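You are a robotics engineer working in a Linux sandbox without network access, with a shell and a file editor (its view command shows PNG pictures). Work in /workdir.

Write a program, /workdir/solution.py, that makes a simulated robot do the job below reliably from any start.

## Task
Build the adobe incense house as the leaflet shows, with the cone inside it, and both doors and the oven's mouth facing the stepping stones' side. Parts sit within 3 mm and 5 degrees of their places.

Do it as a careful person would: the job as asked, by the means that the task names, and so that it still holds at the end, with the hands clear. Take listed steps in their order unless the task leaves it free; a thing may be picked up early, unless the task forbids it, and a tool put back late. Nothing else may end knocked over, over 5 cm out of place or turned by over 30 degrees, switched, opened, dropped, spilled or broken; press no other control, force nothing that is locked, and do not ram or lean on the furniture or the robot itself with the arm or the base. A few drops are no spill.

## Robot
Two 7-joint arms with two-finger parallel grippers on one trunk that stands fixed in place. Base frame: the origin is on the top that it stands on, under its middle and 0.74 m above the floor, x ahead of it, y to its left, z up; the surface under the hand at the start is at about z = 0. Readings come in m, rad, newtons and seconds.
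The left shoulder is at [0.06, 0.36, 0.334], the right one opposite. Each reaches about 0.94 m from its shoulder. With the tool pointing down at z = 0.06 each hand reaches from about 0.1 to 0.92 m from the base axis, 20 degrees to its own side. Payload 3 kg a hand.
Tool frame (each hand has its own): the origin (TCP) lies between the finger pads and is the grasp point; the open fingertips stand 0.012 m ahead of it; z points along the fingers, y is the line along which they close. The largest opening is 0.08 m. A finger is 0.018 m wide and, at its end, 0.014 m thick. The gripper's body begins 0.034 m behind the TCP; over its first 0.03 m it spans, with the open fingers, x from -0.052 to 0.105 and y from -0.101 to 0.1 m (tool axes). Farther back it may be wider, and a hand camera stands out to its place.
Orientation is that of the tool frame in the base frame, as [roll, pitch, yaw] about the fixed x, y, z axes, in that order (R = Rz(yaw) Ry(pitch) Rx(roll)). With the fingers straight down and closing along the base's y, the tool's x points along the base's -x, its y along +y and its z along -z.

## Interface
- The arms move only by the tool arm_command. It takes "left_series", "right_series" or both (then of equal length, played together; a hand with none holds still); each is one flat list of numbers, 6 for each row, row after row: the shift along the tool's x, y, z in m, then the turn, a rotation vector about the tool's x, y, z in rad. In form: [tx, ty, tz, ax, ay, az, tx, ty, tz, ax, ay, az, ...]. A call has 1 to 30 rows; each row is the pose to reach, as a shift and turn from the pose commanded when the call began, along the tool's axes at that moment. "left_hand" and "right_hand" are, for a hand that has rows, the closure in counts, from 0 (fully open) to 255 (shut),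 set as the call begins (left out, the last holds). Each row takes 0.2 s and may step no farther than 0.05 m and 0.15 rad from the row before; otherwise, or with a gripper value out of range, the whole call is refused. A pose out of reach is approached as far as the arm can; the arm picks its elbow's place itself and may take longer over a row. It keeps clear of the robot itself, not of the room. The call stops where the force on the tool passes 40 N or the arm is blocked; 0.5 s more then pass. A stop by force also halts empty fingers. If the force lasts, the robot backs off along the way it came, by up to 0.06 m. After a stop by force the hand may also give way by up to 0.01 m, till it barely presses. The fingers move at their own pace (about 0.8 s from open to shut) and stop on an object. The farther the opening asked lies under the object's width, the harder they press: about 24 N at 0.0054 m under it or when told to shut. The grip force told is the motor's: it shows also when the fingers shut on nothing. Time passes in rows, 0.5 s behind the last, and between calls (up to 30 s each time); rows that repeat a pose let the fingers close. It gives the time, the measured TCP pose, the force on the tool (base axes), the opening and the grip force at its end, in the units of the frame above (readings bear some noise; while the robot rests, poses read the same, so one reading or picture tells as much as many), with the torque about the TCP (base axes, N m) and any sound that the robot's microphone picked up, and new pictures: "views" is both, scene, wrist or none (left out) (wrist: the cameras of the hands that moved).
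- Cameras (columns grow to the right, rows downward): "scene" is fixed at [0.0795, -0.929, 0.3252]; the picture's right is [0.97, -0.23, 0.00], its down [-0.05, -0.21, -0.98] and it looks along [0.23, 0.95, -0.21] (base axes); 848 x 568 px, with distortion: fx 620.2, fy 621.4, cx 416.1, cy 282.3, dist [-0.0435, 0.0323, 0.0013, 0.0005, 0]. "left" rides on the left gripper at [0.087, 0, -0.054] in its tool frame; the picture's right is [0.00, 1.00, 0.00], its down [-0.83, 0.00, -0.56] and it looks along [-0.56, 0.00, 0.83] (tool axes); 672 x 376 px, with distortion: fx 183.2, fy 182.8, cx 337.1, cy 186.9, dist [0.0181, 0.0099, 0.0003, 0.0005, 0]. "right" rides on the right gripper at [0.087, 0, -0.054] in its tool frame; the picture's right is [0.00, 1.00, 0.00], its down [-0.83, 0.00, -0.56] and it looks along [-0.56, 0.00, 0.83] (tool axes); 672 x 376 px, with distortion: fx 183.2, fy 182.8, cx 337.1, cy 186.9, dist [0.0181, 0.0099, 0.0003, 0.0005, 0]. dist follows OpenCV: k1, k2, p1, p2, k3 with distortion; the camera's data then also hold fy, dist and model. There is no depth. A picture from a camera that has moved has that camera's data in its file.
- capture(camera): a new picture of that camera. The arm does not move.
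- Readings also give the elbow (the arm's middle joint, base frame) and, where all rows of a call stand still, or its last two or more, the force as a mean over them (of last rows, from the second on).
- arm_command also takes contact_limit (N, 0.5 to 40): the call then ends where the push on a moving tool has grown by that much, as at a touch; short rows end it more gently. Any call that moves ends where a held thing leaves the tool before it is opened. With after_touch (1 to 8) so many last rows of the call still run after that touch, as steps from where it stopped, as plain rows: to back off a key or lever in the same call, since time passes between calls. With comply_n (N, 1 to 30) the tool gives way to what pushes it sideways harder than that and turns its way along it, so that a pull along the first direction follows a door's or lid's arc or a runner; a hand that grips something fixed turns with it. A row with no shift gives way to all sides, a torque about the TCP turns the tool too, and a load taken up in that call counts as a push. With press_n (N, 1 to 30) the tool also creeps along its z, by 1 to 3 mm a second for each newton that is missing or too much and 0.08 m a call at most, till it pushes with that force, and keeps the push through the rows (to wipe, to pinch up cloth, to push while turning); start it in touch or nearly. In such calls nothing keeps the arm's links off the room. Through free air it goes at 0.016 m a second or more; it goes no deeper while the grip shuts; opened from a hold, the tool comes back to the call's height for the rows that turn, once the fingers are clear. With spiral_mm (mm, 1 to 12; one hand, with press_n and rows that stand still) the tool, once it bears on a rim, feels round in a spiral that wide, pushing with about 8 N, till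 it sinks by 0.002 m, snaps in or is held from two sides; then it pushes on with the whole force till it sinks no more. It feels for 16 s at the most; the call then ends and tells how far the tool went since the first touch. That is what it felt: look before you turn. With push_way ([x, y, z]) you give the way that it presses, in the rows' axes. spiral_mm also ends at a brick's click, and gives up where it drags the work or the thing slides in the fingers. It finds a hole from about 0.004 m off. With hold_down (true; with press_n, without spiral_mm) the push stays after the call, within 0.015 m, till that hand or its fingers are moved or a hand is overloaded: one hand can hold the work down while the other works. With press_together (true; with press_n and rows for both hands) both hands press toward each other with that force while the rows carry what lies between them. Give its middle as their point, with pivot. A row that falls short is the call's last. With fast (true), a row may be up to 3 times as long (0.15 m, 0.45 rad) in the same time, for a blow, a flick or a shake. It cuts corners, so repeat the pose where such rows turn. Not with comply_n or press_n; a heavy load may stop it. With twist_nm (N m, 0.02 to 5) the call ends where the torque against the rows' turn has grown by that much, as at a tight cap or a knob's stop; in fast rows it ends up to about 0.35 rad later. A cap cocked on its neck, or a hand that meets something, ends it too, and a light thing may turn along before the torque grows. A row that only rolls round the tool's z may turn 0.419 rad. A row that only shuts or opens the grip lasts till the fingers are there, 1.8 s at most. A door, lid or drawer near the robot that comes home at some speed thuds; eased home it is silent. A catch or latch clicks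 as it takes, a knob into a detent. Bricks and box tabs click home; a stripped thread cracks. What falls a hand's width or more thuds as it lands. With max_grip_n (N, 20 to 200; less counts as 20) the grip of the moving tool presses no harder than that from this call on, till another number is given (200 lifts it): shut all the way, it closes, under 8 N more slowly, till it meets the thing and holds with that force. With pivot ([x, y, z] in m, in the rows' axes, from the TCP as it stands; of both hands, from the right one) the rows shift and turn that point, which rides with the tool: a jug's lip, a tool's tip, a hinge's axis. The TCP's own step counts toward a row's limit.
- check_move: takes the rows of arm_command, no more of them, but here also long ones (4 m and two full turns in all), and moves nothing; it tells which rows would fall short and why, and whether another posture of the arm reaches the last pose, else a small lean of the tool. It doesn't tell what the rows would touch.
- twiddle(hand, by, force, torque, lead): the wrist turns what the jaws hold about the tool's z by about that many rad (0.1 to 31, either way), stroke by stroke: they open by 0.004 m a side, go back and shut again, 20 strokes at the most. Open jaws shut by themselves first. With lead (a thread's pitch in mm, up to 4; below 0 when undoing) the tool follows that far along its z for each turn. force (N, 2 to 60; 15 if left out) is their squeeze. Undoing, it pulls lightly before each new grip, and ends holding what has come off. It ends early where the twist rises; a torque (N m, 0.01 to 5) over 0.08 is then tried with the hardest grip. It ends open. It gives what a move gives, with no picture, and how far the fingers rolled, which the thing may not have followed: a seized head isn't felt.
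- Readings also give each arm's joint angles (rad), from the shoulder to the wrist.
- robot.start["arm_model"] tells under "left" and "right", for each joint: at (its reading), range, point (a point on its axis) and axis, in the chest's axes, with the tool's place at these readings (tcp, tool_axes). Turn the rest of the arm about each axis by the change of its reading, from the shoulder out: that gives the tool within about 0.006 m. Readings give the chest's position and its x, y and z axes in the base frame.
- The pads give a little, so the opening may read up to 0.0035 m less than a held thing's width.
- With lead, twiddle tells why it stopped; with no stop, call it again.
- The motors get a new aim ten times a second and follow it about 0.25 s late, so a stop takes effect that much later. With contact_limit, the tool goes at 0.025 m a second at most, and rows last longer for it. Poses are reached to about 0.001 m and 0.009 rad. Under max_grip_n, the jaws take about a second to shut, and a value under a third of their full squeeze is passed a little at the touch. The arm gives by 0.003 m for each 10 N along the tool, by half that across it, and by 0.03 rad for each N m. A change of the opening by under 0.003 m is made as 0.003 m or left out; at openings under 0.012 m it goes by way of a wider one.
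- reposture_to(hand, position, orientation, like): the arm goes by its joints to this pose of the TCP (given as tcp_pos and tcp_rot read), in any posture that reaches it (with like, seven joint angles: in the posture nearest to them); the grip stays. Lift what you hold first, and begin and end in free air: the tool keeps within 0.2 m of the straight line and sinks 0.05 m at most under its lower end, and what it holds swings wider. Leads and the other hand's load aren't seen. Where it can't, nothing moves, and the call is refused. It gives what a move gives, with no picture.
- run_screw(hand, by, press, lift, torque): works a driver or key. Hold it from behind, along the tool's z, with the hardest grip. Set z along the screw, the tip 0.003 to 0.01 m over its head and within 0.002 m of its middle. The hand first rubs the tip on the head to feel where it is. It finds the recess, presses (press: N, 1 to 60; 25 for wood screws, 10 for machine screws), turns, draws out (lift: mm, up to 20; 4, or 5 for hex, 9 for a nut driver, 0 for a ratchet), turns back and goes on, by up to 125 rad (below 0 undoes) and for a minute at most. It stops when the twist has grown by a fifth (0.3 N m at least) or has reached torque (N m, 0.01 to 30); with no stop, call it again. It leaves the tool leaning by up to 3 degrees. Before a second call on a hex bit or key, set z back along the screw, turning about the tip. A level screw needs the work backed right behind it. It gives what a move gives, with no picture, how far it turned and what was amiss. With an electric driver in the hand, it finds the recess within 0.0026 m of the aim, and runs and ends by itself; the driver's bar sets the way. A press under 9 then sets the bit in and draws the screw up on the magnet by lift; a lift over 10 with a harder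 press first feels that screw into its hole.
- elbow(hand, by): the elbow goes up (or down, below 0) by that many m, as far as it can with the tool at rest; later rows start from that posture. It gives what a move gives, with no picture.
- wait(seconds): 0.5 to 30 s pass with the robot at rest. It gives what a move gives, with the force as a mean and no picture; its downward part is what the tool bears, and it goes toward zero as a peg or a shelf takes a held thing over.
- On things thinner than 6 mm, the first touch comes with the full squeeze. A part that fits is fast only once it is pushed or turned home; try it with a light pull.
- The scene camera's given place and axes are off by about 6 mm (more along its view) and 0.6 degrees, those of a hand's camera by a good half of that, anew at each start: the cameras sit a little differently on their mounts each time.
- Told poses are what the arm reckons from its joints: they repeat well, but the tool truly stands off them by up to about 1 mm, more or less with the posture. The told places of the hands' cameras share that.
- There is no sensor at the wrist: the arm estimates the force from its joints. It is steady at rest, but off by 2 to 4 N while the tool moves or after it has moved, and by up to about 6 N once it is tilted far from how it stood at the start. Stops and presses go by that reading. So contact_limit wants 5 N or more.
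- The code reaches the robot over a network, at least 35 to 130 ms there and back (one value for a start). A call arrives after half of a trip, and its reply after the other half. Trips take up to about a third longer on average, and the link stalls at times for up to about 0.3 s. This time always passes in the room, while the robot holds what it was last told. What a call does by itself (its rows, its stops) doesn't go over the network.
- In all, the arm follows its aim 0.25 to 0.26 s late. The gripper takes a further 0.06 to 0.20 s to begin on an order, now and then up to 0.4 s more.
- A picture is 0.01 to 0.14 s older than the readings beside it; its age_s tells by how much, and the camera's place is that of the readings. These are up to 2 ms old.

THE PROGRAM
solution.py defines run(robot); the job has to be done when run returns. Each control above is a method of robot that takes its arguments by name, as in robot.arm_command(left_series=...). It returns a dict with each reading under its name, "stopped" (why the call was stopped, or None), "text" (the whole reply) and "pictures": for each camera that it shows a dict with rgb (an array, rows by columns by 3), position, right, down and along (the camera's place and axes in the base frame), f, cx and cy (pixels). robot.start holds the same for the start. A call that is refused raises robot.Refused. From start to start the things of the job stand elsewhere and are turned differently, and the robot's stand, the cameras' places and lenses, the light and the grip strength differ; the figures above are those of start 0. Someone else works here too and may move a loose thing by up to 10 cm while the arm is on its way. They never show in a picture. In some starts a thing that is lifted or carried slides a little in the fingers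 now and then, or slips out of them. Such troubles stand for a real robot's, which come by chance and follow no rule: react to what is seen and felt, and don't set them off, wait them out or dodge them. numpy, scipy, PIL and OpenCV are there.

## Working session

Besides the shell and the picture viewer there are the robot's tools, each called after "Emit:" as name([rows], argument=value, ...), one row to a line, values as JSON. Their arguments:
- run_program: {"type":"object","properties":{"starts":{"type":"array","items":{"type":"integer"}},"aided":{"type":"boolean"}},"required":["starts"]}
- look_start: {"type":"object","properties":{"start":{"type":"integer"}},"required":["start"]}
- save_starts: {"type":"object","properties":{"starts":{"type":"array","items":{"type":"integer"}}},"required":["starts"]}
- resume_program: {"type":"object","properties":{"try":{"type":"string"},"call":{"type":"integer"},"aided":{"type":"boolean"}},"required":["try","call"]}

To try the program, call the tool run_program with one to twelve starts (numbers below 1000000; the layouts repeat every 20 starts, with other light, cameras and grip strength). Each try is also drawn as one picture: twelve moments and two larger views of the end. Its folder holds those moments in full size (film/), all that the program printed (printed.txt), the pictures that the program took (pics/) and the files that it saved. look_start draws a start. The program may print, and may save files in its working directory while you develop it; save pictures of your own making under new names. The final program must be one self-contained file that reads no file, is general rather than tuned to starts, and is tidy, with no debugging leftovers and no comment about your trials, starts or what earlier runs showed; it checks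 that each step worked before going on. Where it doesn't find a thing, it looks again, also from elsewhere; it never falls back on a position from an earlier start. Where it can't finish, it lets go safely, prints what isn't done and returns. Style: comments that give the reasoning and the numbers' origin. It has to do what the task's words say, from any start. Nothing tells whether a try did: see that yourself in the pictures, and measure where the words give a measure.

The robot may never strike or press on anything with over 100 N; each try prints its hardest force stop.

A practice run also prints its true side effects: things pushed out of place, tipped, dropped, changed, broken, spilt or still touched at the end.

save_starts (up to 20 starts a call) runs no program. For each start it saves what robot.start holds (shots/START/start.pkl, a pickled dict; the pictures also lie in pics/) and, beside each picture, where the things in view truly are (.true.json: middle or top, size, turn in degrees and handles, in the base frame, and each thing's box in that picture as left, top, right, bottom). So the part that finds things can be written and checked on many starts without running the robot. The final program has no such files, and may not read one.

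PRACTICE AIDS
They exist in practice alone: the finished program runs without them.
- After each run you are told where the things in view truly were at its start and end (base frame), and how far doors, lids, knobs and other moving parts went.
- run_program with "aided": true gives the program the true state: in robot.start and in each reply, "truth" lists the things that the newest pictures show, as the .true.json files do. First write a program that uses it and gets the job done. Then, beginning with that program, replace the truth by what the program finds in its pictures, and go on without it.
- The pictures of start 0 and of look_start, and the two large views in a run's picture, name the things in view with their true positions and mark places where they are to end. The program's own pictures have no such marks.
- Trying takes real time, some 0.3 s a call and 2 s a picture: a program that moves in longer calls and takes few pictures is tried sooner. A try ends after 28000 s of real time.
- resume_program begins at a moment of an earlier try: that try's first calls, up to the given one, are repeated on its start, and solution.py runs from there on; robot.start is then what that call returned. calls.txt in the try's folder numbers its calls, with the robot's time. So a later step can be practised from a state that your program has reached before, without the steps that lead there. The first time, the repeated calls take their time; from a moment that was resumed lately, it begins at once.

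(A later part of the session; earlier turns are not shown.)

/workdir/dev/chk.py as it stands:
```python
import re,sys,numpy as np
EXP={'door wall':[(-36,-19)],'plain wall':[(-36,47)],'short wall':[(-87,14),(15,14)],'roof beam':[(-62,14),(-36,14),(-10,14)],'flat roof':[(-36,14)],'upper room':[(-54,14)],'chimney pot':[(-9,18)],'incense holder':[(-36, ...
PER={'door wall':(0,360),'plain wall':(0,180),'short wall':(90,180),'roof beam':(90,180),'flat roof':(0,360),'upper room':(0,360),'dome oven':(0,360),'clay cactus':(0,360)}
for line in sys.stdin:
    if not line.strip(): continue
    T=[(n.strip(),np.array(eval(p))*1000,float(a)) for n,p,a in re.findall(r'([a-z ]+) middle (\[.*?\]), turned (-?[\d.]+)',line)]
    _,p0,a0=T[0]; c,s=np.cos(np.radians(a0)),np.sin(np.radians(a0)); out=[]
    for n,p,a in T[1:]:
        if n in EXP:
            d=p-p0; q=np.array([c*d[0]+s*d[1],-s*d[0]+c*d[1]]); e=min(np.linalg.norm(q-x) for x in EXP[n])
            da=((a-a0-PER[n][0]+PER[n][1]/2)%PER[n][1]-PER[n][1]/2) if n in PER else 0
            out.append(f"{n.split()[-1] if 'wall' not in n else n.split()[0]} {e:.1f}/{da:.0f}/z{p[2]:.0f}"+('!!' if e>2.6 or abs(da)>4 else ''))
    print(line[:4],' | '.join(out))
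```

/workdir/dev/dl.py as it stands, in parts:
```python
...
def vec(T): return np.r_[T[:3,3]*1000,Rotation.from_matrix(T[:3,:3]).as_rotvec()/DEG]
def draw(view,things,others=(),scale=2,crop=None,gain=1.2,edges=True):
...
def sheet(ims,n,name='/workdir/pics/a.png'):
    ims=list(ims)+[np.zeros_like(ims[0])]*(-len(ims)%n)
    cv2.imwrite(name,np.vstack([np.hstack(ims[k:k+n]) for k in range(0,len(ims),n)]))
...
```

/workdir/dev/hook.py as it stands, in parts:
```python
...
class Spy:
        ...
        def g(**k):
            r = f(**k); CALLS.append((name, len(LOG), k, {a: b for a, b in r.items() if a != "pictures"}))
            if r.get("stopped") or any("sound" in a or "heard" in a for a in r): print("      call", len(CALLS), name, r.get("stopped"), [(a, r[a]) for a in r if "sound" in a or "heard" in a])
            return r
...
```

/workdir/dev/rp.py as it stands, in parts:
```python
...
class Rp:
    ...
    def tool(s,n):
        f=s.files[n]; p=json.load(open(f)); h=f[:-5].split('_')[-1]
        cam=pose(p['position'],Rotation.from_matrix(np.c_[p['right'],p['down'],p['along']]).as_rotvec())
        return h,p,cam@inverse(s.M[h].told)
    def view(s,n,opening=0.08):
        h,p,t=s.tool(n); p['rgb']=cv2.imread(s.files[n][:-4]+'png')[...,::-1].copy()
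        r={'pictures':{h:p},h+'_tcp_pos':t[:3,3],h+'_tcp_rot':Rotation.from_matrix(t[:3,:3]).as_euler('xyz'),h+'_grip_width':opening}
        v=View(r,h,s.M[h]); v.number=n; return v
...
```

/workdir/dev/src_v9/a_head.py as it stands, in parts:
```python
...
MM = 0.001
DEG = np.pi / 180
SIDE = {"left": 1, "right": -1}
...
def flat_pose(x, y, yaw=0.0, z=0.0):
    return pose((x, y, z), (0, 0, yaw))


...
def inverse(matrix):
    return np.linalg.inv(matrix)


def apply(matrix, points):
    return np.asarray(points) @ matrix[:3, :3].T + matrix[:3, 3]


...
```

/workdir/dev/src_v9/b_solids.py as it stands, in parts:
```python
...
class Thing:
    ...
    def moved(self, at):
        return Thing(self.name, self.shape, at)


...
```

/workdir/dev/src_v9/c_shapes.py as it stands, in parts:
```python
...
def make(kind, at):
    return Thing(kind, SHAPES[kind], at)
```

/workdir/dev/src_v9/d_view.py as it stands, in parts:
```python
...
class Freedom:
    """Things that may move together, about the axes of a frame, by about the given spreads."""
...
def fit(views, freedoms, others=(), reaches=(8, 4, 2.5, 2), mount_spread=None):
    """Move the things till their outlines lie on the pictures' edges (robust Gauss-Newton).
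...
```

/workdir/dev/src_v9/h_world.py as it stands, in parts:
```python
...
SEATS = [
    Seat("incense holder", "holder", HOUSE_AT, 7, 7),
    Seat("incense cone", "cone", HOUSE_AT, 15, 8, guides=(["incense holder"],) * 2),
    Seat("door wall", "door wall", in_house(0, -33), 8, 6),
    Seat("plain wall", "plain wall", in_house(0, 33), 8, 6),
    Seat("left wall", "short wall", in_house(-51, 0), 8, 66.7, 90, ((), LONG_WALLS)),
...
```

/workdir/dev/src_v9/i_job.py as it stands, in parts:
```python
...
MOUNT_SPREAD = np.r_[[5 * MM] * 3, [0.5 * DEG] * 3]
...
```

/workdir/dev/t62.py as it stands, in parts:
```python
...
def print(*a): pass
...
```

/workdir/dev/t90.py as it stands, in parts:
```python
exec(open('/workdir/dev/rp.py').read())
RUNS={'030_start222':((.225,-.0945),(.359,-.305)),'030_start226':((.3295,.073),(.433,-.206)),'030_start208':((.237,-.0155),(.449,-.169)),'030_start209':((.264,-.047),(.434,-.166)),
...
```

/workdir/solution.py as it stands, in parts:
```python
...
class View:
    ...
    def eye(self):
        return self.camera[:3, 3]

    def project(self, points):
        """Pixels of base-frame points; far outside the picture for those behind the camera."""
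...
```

```bash
cd /workdir; export OMP_NUM_THREADS=1; python3 dev/chk.py <<'E'
220: clay yard plinth middle [0.269, -0.019, 0.007], turned -92.0 degrees; door wall middle [0.251, 0.017, 0.041], turned -92.0 degrees; plain wall middle [0.317, 0.015, 0.041], turned -92.0 degrees; short wall middle [0.283, -0.035, 0.041], turned -2.0 degrees; short wall middle [0.286, 0.068, 0.041], turned -2.0 degrees; roof beam middle [0.285, 0.042, 0.059], turned -1.0 degrees; roof beam middle [0.283, -0.01, 0.059], turned -3.0 degrees; roof beam middle [0.283, 0.016, 0.059], turned -2.0 degrees; flat roof middle [0.284, 0.016, 0.074], turned -92.0 degrees; upper room middle [0.284, 0.034, 0.087], turned -92.0 degrees; chimney pot middle [0.288, -0.011, 0.084], turned 38.0 degrees; incense holder middle [0.285, 0.016, 0.015], turned 49.0 degrees; dome oven middle [0.237, -0.084, 0.027], turned -92.0 degrees; clay cactus middle [0.301, -0.088, 0.041], turned -91.0 degrees
221: clay yard plinth middle [0.277, 0.029, 0.007], turned 31.0 degrees; door wall middle [0.255, -0.006, 0.041], turned 31.0 degrees; plain wall middle [0.221, 0.05, 0.041], turned -149.0 degrees; short wall middle [0.281, 0.049, 0.041], turned -59.0 degrees; short wall middle [0.195, -0.004, 0.041], turned -58.0 degrees; roof beam middle [0.216, 0.008, 0.059], turned 121.0 degrees; roof beam middle [0.238, 0.022, 0.059], turned 122.0 degrees; roof beam middle [0.26, 0.037, 0.059], turned 121.0 degrees; flat roof middle [0.239, 0.022, 0.074], turned 32.0 degrees; upper room middle [0.223, 0.012, 0.087], turned 32.0 degrees; chimney pot middle [0.259, 0.04, 0.084], turned 160.0 degrees; dome oven middle [0.349, 0.037, 0.027], turned 30.0 degrees; clay cactus middle [0.317, 0.093, 0.041], turned 30.0 degrees
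223: clay yard plinth middle [0.214, -0.023, 0.007], turned 86.0 degrees; door wall middle [0.23, -0.061, 0.041], turned 86.0 degrees; plain wall middle [0.164, -0.056, 0.041], turned -94.0 degrees; short wall middle [0.201, -0.006, 0.041], turned 176.0 degrees; short wall middle [0.193, -0.108, 0.041], turned 176.0 degrees; roof beam middle [0.195, -0.084, 0.059], turned -5.0 degrees; roof beam middle [0.198, -0.032, 0.059], turned -3.0 degrees; roof beam middle [0.197, -0.058, 0.059], turned -4.0 degrees; flat roof middle [0.197, -0.058, 0.074], turned 86.0 degrees; upper room middle [0.195, -0.075, 0.087], turned 86.0 degrees; chimney pot middle [0.194, -0.03, 0.084], turned -115.0 degrees; dome oven middle [0.248, 0.042, 0.027], turned 87.0 degrees; clay cactus middle [0.184, 0.048, 0.041], turned 86.0 degrees
224: clay yard plinth middle [0.2, 0.029, 0.007], turned -97.0 degrees; door wall middle [0.185, 0.068, 0.041], turned -97.0 degrees; plain wall middle [0.251, 0.06, 0.041], turned -97.0 degrees; short wall middle [0.212, 0.012, 0.041], turned 173.0 degrees; short wall middle [0.224, 0.114, 0.041], turned -6.0 degrees; roof beam middle [0.22, 0.09, 0.059], turned -6.0 degrees; roof beam middle [0.214, 0.038, 0.059], turned -8.0 degrees; roof beam middle [0.217, 0.064, 0.059], turned -7.0 degrees; flat roof middle [0.218, 0.063, 0.074], turned -97.0 degrees; upper room middle [0.22, 0.081, 0.087], turned -97.0 degrees; chimney pot middle [0.218, 0.036, 0.084], turned 149.0 degrees; dome oven middle [0.162, -0.033, 0.027], turned -98.0 degrees; clay cactus middle [0.225, -0.043, 0.041], turned -98.0 degrees
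225: clay yard plinth middle [0.294, -0.002, 0.007], turned -92.0 degrees; door wall middle [0.277, 0.034, 0.041], turned -92.0 degrees; plain wall middle [0.342, 0.031, 0.041], turned -92.0 degrees; short wall middle [0.308, -0.018, 0.041], turned -2.0 degrees; short wall middle [0.312, 0.084, 0.041], turned -3.0 degrees; roof beam middle [0.31, 0.032, 0.059], turned -2.0 degrees; roof beam middle [0.308, 0.006, 0.059], turned -2.0 degrees; roof beam middle [0.311, 0.059, 0.059], turned -2.0 degrees; flat roof middle [0.31, 0.032, 0.074], turned -93.0 degrees; upper room middle [0.31, 0.05, 0.087], turned -92.0 degrees; chimney pot middle [0.312, 0.005, 0.084], turned 4.0 degrees; incense holder middle [0.309, 0.033, 0.015], turned -11.0 degrees; dome oven middle [0.261, -0.067, 0.027], turned -93.0 degrees; clay cactus middle [0.325, -0.072, 0.041], turned -93.0 degrees
227: clay yard plinth middle [0.207, -0.045, 0.007], turned -6.0 degrees; door wall middle [0.17, -0.06, 0.041], turned -6.0 degrees; plain wall middle [0.176, 0.006, 0.041], turned -6.0 degrees; short wall middle [0.224, -0.032, 0.041], turned -96.0 degrees; short wall middle [0.122, -0.022, 0.041], turned -95.0 degrees; roof beam middle [0.173, -0.027, 0.059], turned 84.0 degrees; roof beam middle [0.147, -0.024, 0.059], turned -95.0 degrees; roof beam middle [0.199, -0.03, 0.059], turned -97.0 degrees; flat roof middle [0.172, -0.027, 0.074], turned -5.0 degrees; upper room middle [0.154, -0.025, 0.087], turned -5.0 degrees; chimney pot middle [0.199, -0.026, 0.084], turned -55.0 degrees; dome oven middle [0.269, -0.082, 0.027], turned -6.0 degrees; clay cactus middle [0.278, -0.018, 0.041], turned -5.0 degrees
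216: clay yard plinth middle [0.247, -0.026, 0.007], turned -1.0 degrees; door wall middle [0.21, -0.044, 0.041], turned -1.0 degrees; plain wall middle [0.211, 0.022, 0.041], turned 179.0 degrees; short wall middle [0.262, -0.012, 0.041], turned -91.0 degrees; short wall middle [0.16, -0.01, 0.041], turned -91.0 degrees; roof beam middle [0.237, -0.011, 0.059], turned 89.0 degrees; flat roof middle [0.211, -0.011, 0.074], turned -1.0 degrees; chimney pot middle [0.238, -0.008, 0.084], turned 97.0 degrees; dome oven middle [0.313, -0.057, 0.027], turned -1.0 degrees; clay cactus middle [0.315, 0.008, 0.041], turned -2.0 degrees
218: clay yard plinth middle [0.225, -0.057, 0.007], turned 74.0 degrees; door wall middle [0.233, -0.096, 0.041], turned 74.0 degrees; plain wall middle [0.17, -0.079, 0.041], turned -105.0 degrees; short wall middle [0.188, -0.137, 0.041], turned -16.0 degrees; short wall middle [0.216, -0.039, 0.041], turned -15.0 degrees; roof beam middle [0.195, -0.113, 0.059], turned -16.0 degrees; roof beam middle [0.209, -0.062, 0.059], turned -16.0 degrees; roof beam middle [0.202, -0.088, 0.059], turned -15.0 degrees; flat roof middle [0.202, -0.087, 0.074], turned 75.0 degrees; upper room middle [0.197, -0.105, 0.087], turned 75.0 degrees; chimney pot middle [0.205, -0.06, 0.084], turned -67.0 degrees; incense holder middle [0.201, -0.087, 0.015], turned -114.0 degrees; dome oven middle [0.272, -0.001, 0.027], turned 74.0 degrees; clay cactus middle [0.21, 0.017, 0.041], turned 75.0 degrees
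E
cat > dev/t91.py <<'E'
exec(open('/workdir/dev/rp.py').read())
RUNS={'220':((.284,.016),(.502,-.318)),'221':((.239,.022),(.515,-.305)),'223':((.197,-.058),(.368,-.269)),'224':((.218,.063),(.367,.016)),'225':((.31,.033),(.456,-.203)),'227':((.173,-.027),(.416,-.327)),'216':((.211,-.011),(.414,-.215)),'218':((.202,-.088),(.461,-.21))}
ims=[]
for run,(h,roof) in RUNS.items():
    r=Rp('032_start'+run); T={n:r.tool(n)[2][:3,3] for n in sorted(r.files)}
    k=min(n for n,t in T.items() if np.linalg.norm(t[:2]-roof)<0.03 and t[2]<0.04)
    near=[n for n,t in T.items() if n<k and np.linalg.norm(t[:2]-h)<0.07 and t[2]>0.09][-14:]
    c=np.r_[h,0.03]; V=[r.view(n) for n in near]
    for v in sorted(sorted(V,key=lambda v:np.linalg.norm((v.eye-c)[:2])/(v.eye[2]-c[2]))[:5],key=lambda v:v.number)[::2]:
        px=v.project(c[None])[0]
        im=cv2.getRectSubPix(v.rgb[...,::-1].copy(),(130,110),tuple(map(float,px))); im=cv2.resize(im,None,fx=2,fy=2,interpolation=cv2.INTER_CUBIC)
        im=np.clip(255*(im/255.)**0.55,0,255).astype('uint8'); cv2.putText(im,f'{run} #{v.number}',(5,15),0,0.5,(0,255,255),1); ims.append(im)
sheet(ims,6)
E
python3 dev/t91.py; cmp solution.py runs/032_start216/solution.py && echo same
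```

```text
220: door 0.7/0/z41 | plain 0.4/0/z41 | short 0.7/0/z41 | short 0.5/0/z41 | beam 0.5/1/z59 | beam 0.6/-1/z59 | beam 1.3/0/z59 | roof 0.5/0/z74 | room 1.0/0/z87 | pot 0.8/0/z84 | holder 0.9/0/z15 | oven 0.3/0/z27 | cactus 0.4/1/z41
221: door 0.9/0/z41 | plain 1.2/0/z41 | short 1.7/0/z41 | short 0.3/1/z41 | beam 1.2/0/z59 | beam 1.0/1/z59 | beam 1.7/0/z59 | roof 0.5/1/z74 | room 1.3/1/z87 | pot 1.0/0/z84 | oven 0.3/-1/z27 | cactus 0.8/-1/z41
223: door 0.9/0/z41 | plain 0.7/0/z41 | short 1.1/0/z41 | short 1.3/0/z41 | beam 0.7/-1/z59 | beam 1.3/1/z59 | beam 0.5/0/z59 | roof 0.5/0/z74 | room 1.5/0/z87 | pot 1.6/0/z84 | oven 1.4/1/z27 | cactus 1.1/0/z41
224: door 1.1/0/z41 | plain 1.0/0/z41 | short 0.4/0/z41 | short 0.6/1/z41 | beam 1.9/1/z59 | beam 1.4/-1/z59 | beam 1.6/0/z59 | roof 0.3/0/z74 | room 0.5/0/z87 | pot 1.0/0/z84 | oven 0.2/-1/z27 | cactus 0.6/-1/z41
225: door 1.0/0/z41 | plain 1.4/0/z41 | short 0.7/0/z41 | short 1.1/-1/z41 | beam 1.7/0/z59 | beam 1.5/0/z59 | beam 1.0/0/z59 | roof 1.7/-1/z74 | room 1.5/0/z87 | pot 1.4/0/z84 | holder 0.5/0/z15 | oven 0.7/-1/z27 | cactus 1.0/-1/z41
227: door 0.8/0/z41 | plain 0.5/0/z41 | short 0.9/0/z41 | short 0.1/1/z41 | beam 0.5/0/z59 | beam 0.6/1/z59 | beam 0.5/-1/z59 | roof 0.7/1/z74 | room 0.9/1/z87 | pot 0.9/0/z84 | oven 0.6/0/z27 | cactus 0.3/1/z41
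216: door 0.8/0/z41 | plain 0.9/0/z41 | short 0.4/0/z41 | short 0.5/0/z41 | beam 0.9/0/z59 | roof 0.4/0/z74 | pot 0.4/0/z84 | oven 0.6/0/z27 | cactus 1.3/-1/z41
218: door 0.9/0/z41 | plain 0.4/1/z41 | short 0.5/0/z41 | short 0.4/1/z41 | beam 0.6/0/z59 | beam 0.8/0/z59 | beam 0.5/1/z59 | roof 0.8/1/z74 | room 0.3/1/z87 | pot 0.7/0/z84 | holder 1.0/0/z15 | oven 0.8/0/z27 | cactus 1.3/1/z41
same
```

View /workdir/pics/a.png

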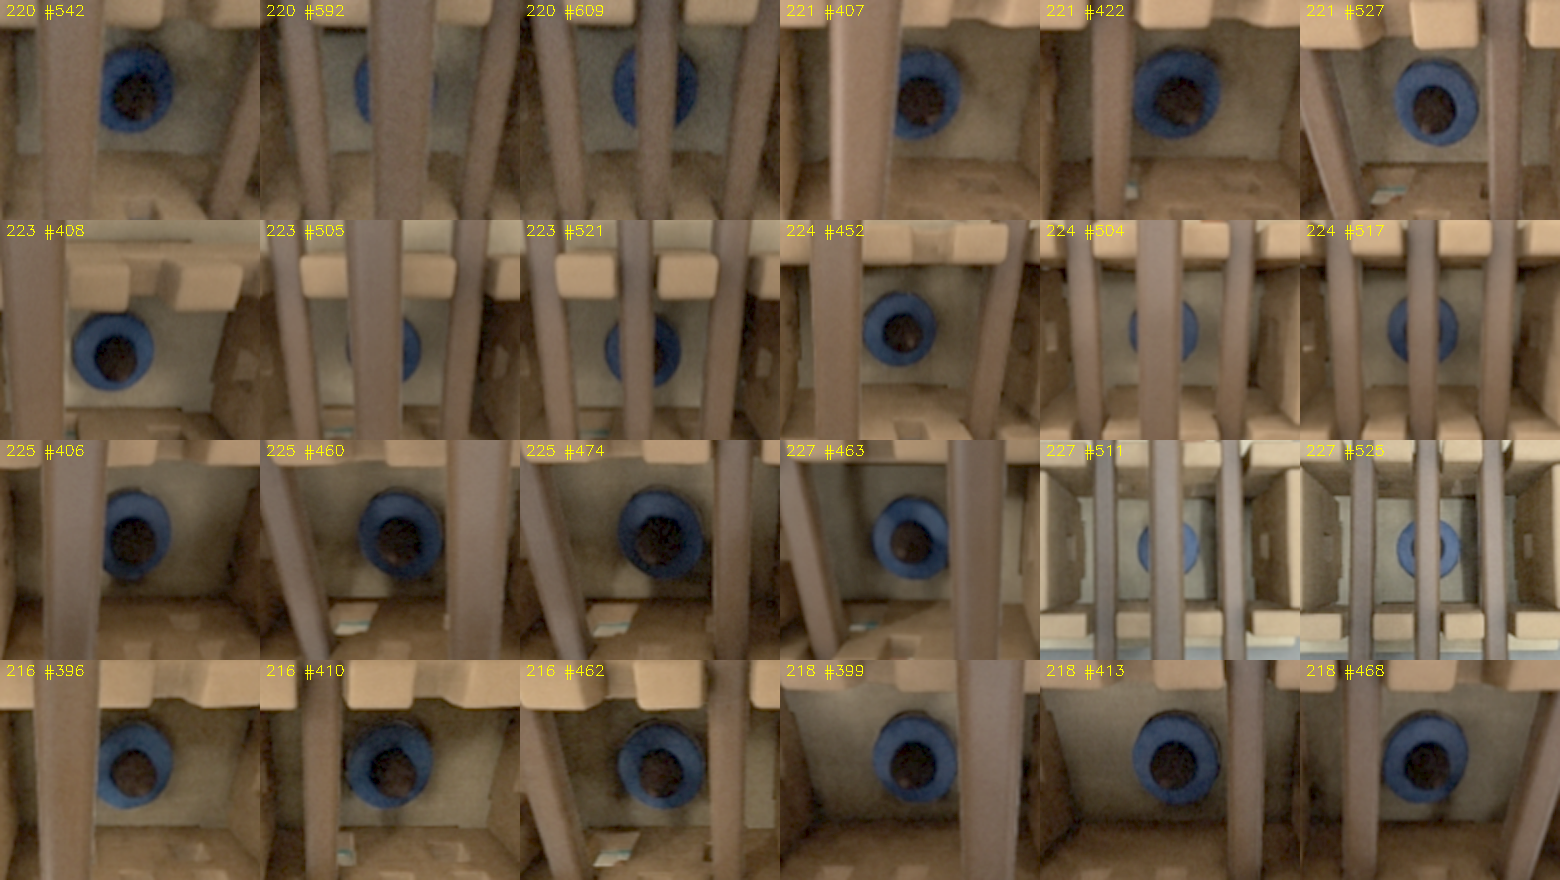

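View /workdir/runs/032_start216/film.png

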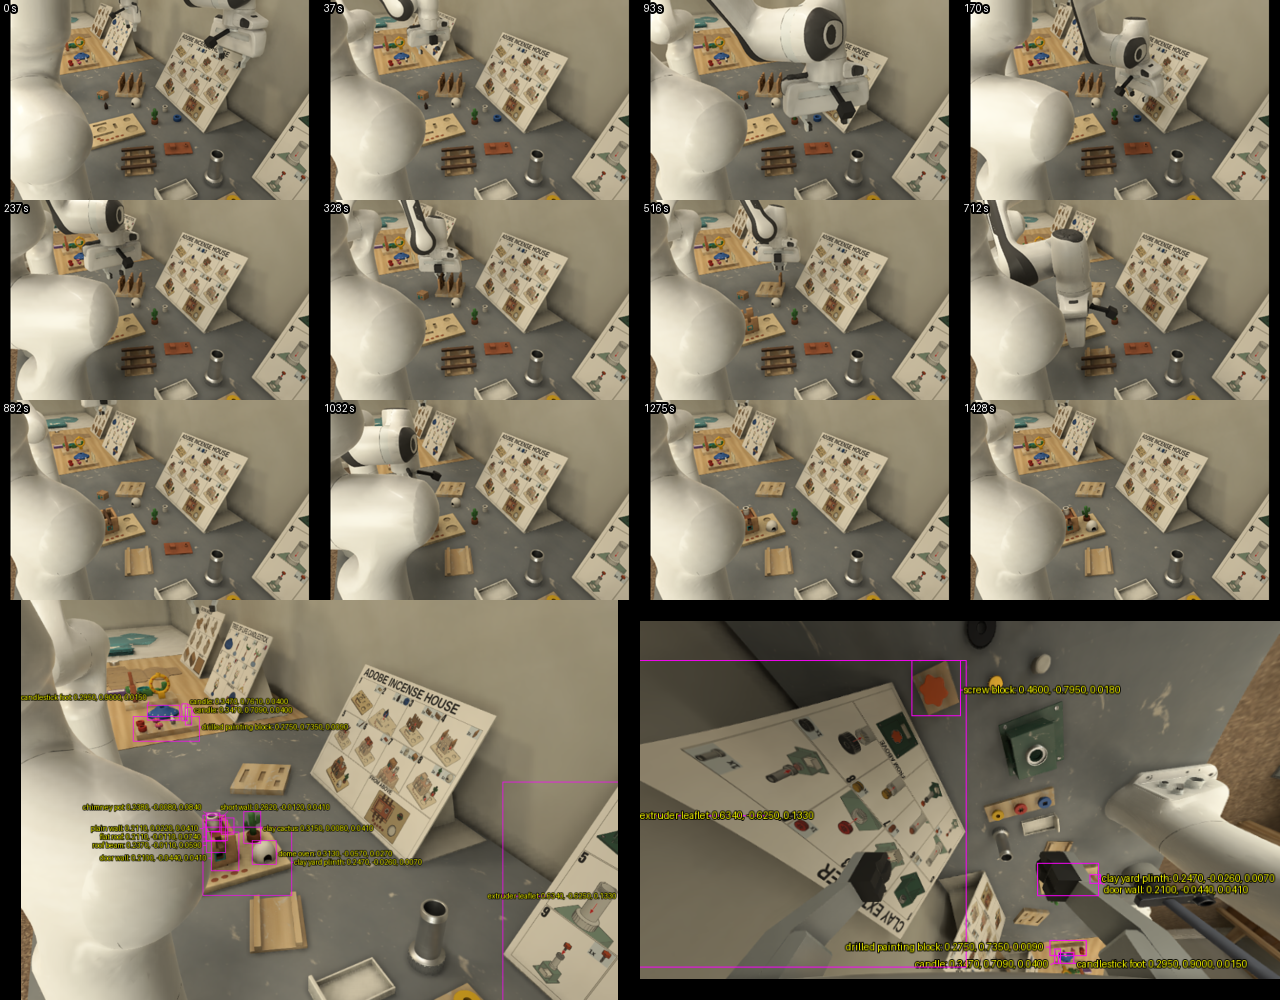

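```bash
cd /workdir; export OMP_NUM_THREADS=1; cat > dev/t92.py <<'E'
exec(open('/workdir/dev/rp.py').read())
r=Rp('032_start216'); ns=sorted(r.files); P=flat_pose(.247,-.026,-1*DEG); pl=make('plinth',P)
# mounts from the first close views of the bare plinth
for h in SIDE:
    vs=[r.view(n) for n in ns[:24] if r.tool(n)[0]==h and r.tool(n)[2][2,3]<0.11][:3]
    f=Freedom([make('plinth',P)],P,(3*MM,3*MM,0.15*MM),(0.15*DEG,0.15*DEG,1*DEG)); fit(vs,[f],reaches=(12,8,6,4,3,2,2),mount_spread=MOUNT_SPREAD); print(h,len(vs),round(f.support,2))
house=[pl]+[make(s.kind,P@s.at) for s in SEATS]; c=apply(P,(-.036,.014,.07))
V=sorted([r.view(n) for n in ns[-16:]],key=lambda v:np.linalg.norm(v.eye-c))[:6]; print([v.number for v in V])
f=Freedom(house,P,(3*MM,3*MM,1*MM),np.array([.3,.3,2])*DEG); fit(V,[f]); print('house',round(f.support,2))
for s,t in zip(SEATS,house[1:]):
    if s.kind in('beam','room','roof'):
        u=t.moved(t.at); g=Freedom([u],u.at,(4*MM,4*MM,1*MM),(0,0,5*DEG)); fit(V,[g],[x for x in house if x is not t]); print(s.name,round(g.support,2),int(g.seen),vec(inverse(t.at)@u.at))
ims=[]
for v in V:
    im=draw(v,house[3:],[pl],scale=4,gain=1.4); px=v.project(c[None])[0]*4; ims.append(cv2.getRectSubPix(im,(520,460),tuple(map(float,px))))
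sheet(ims,3)
E
python3 dev/t92.py
```

```text
left 3 1.0
right 3 1.0
[789, 786, 770, 775, 828, 806]
house 0.86
left beam 0.93 61 [ 0.6  0.7  0.2  0.0  0.0 -0.5]
right beam 0.84 86 [ 0.7 -0.4  0.2  0.0  0.0 -0.2]
middle beam 0.93 67 [ 1.1  0.3  0.3 -0.0  0.0 -0.6]
flat roof 0.7 44 [-0.5  0.1  0.3  0.0  0.0 -0.1]
upper room 0.86 214 [ 0.1 -0.6  1.0  0.0 -0.0  0.5]
```

View /workdir/pics/a.png

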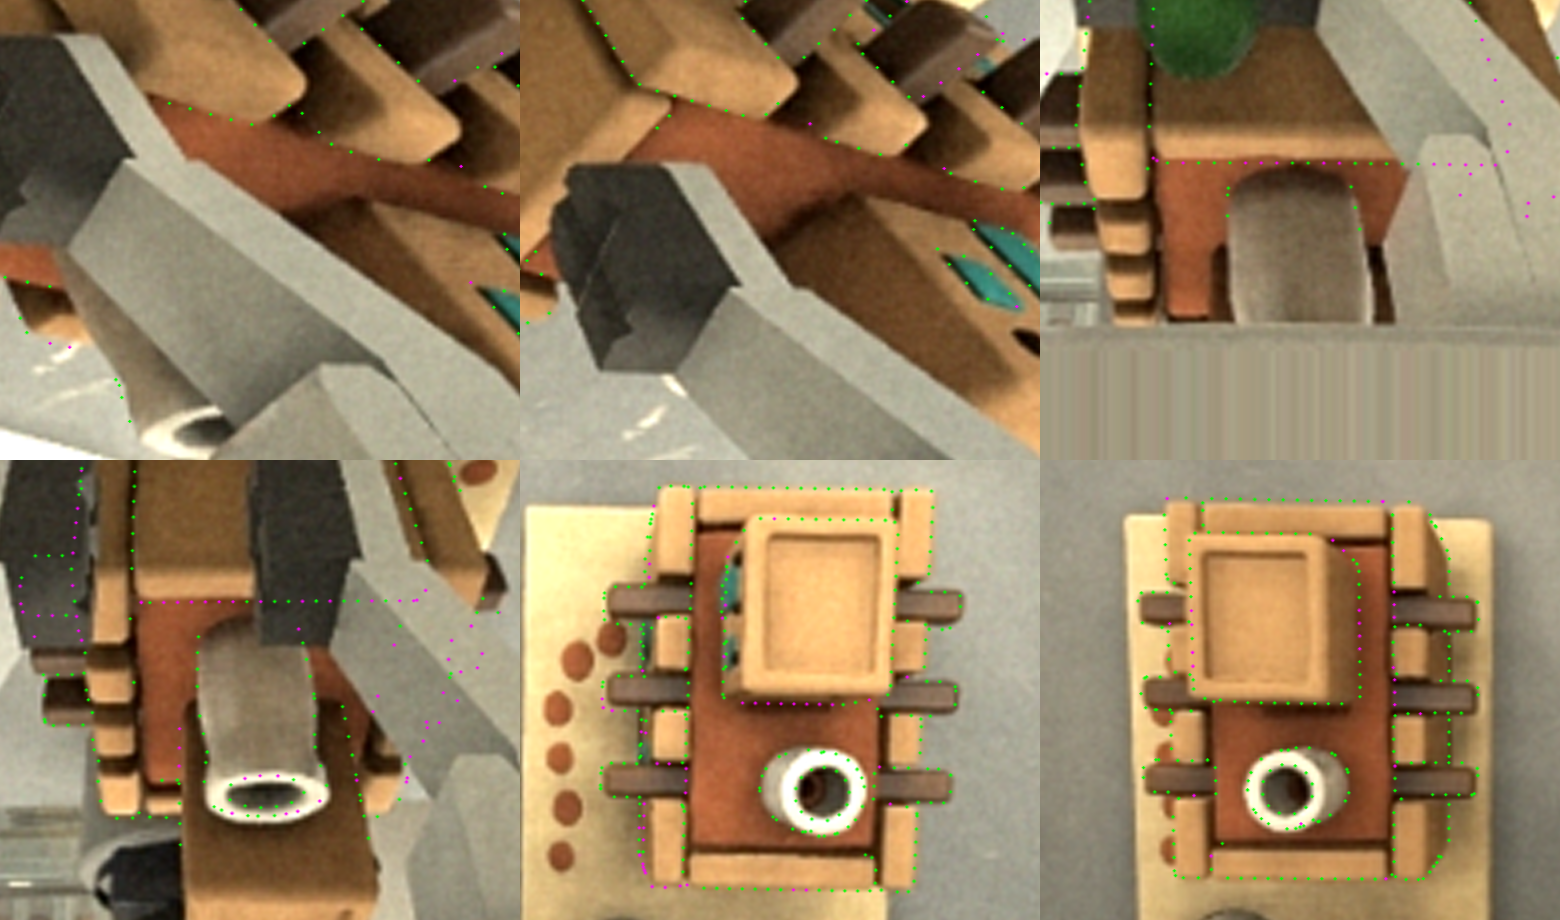

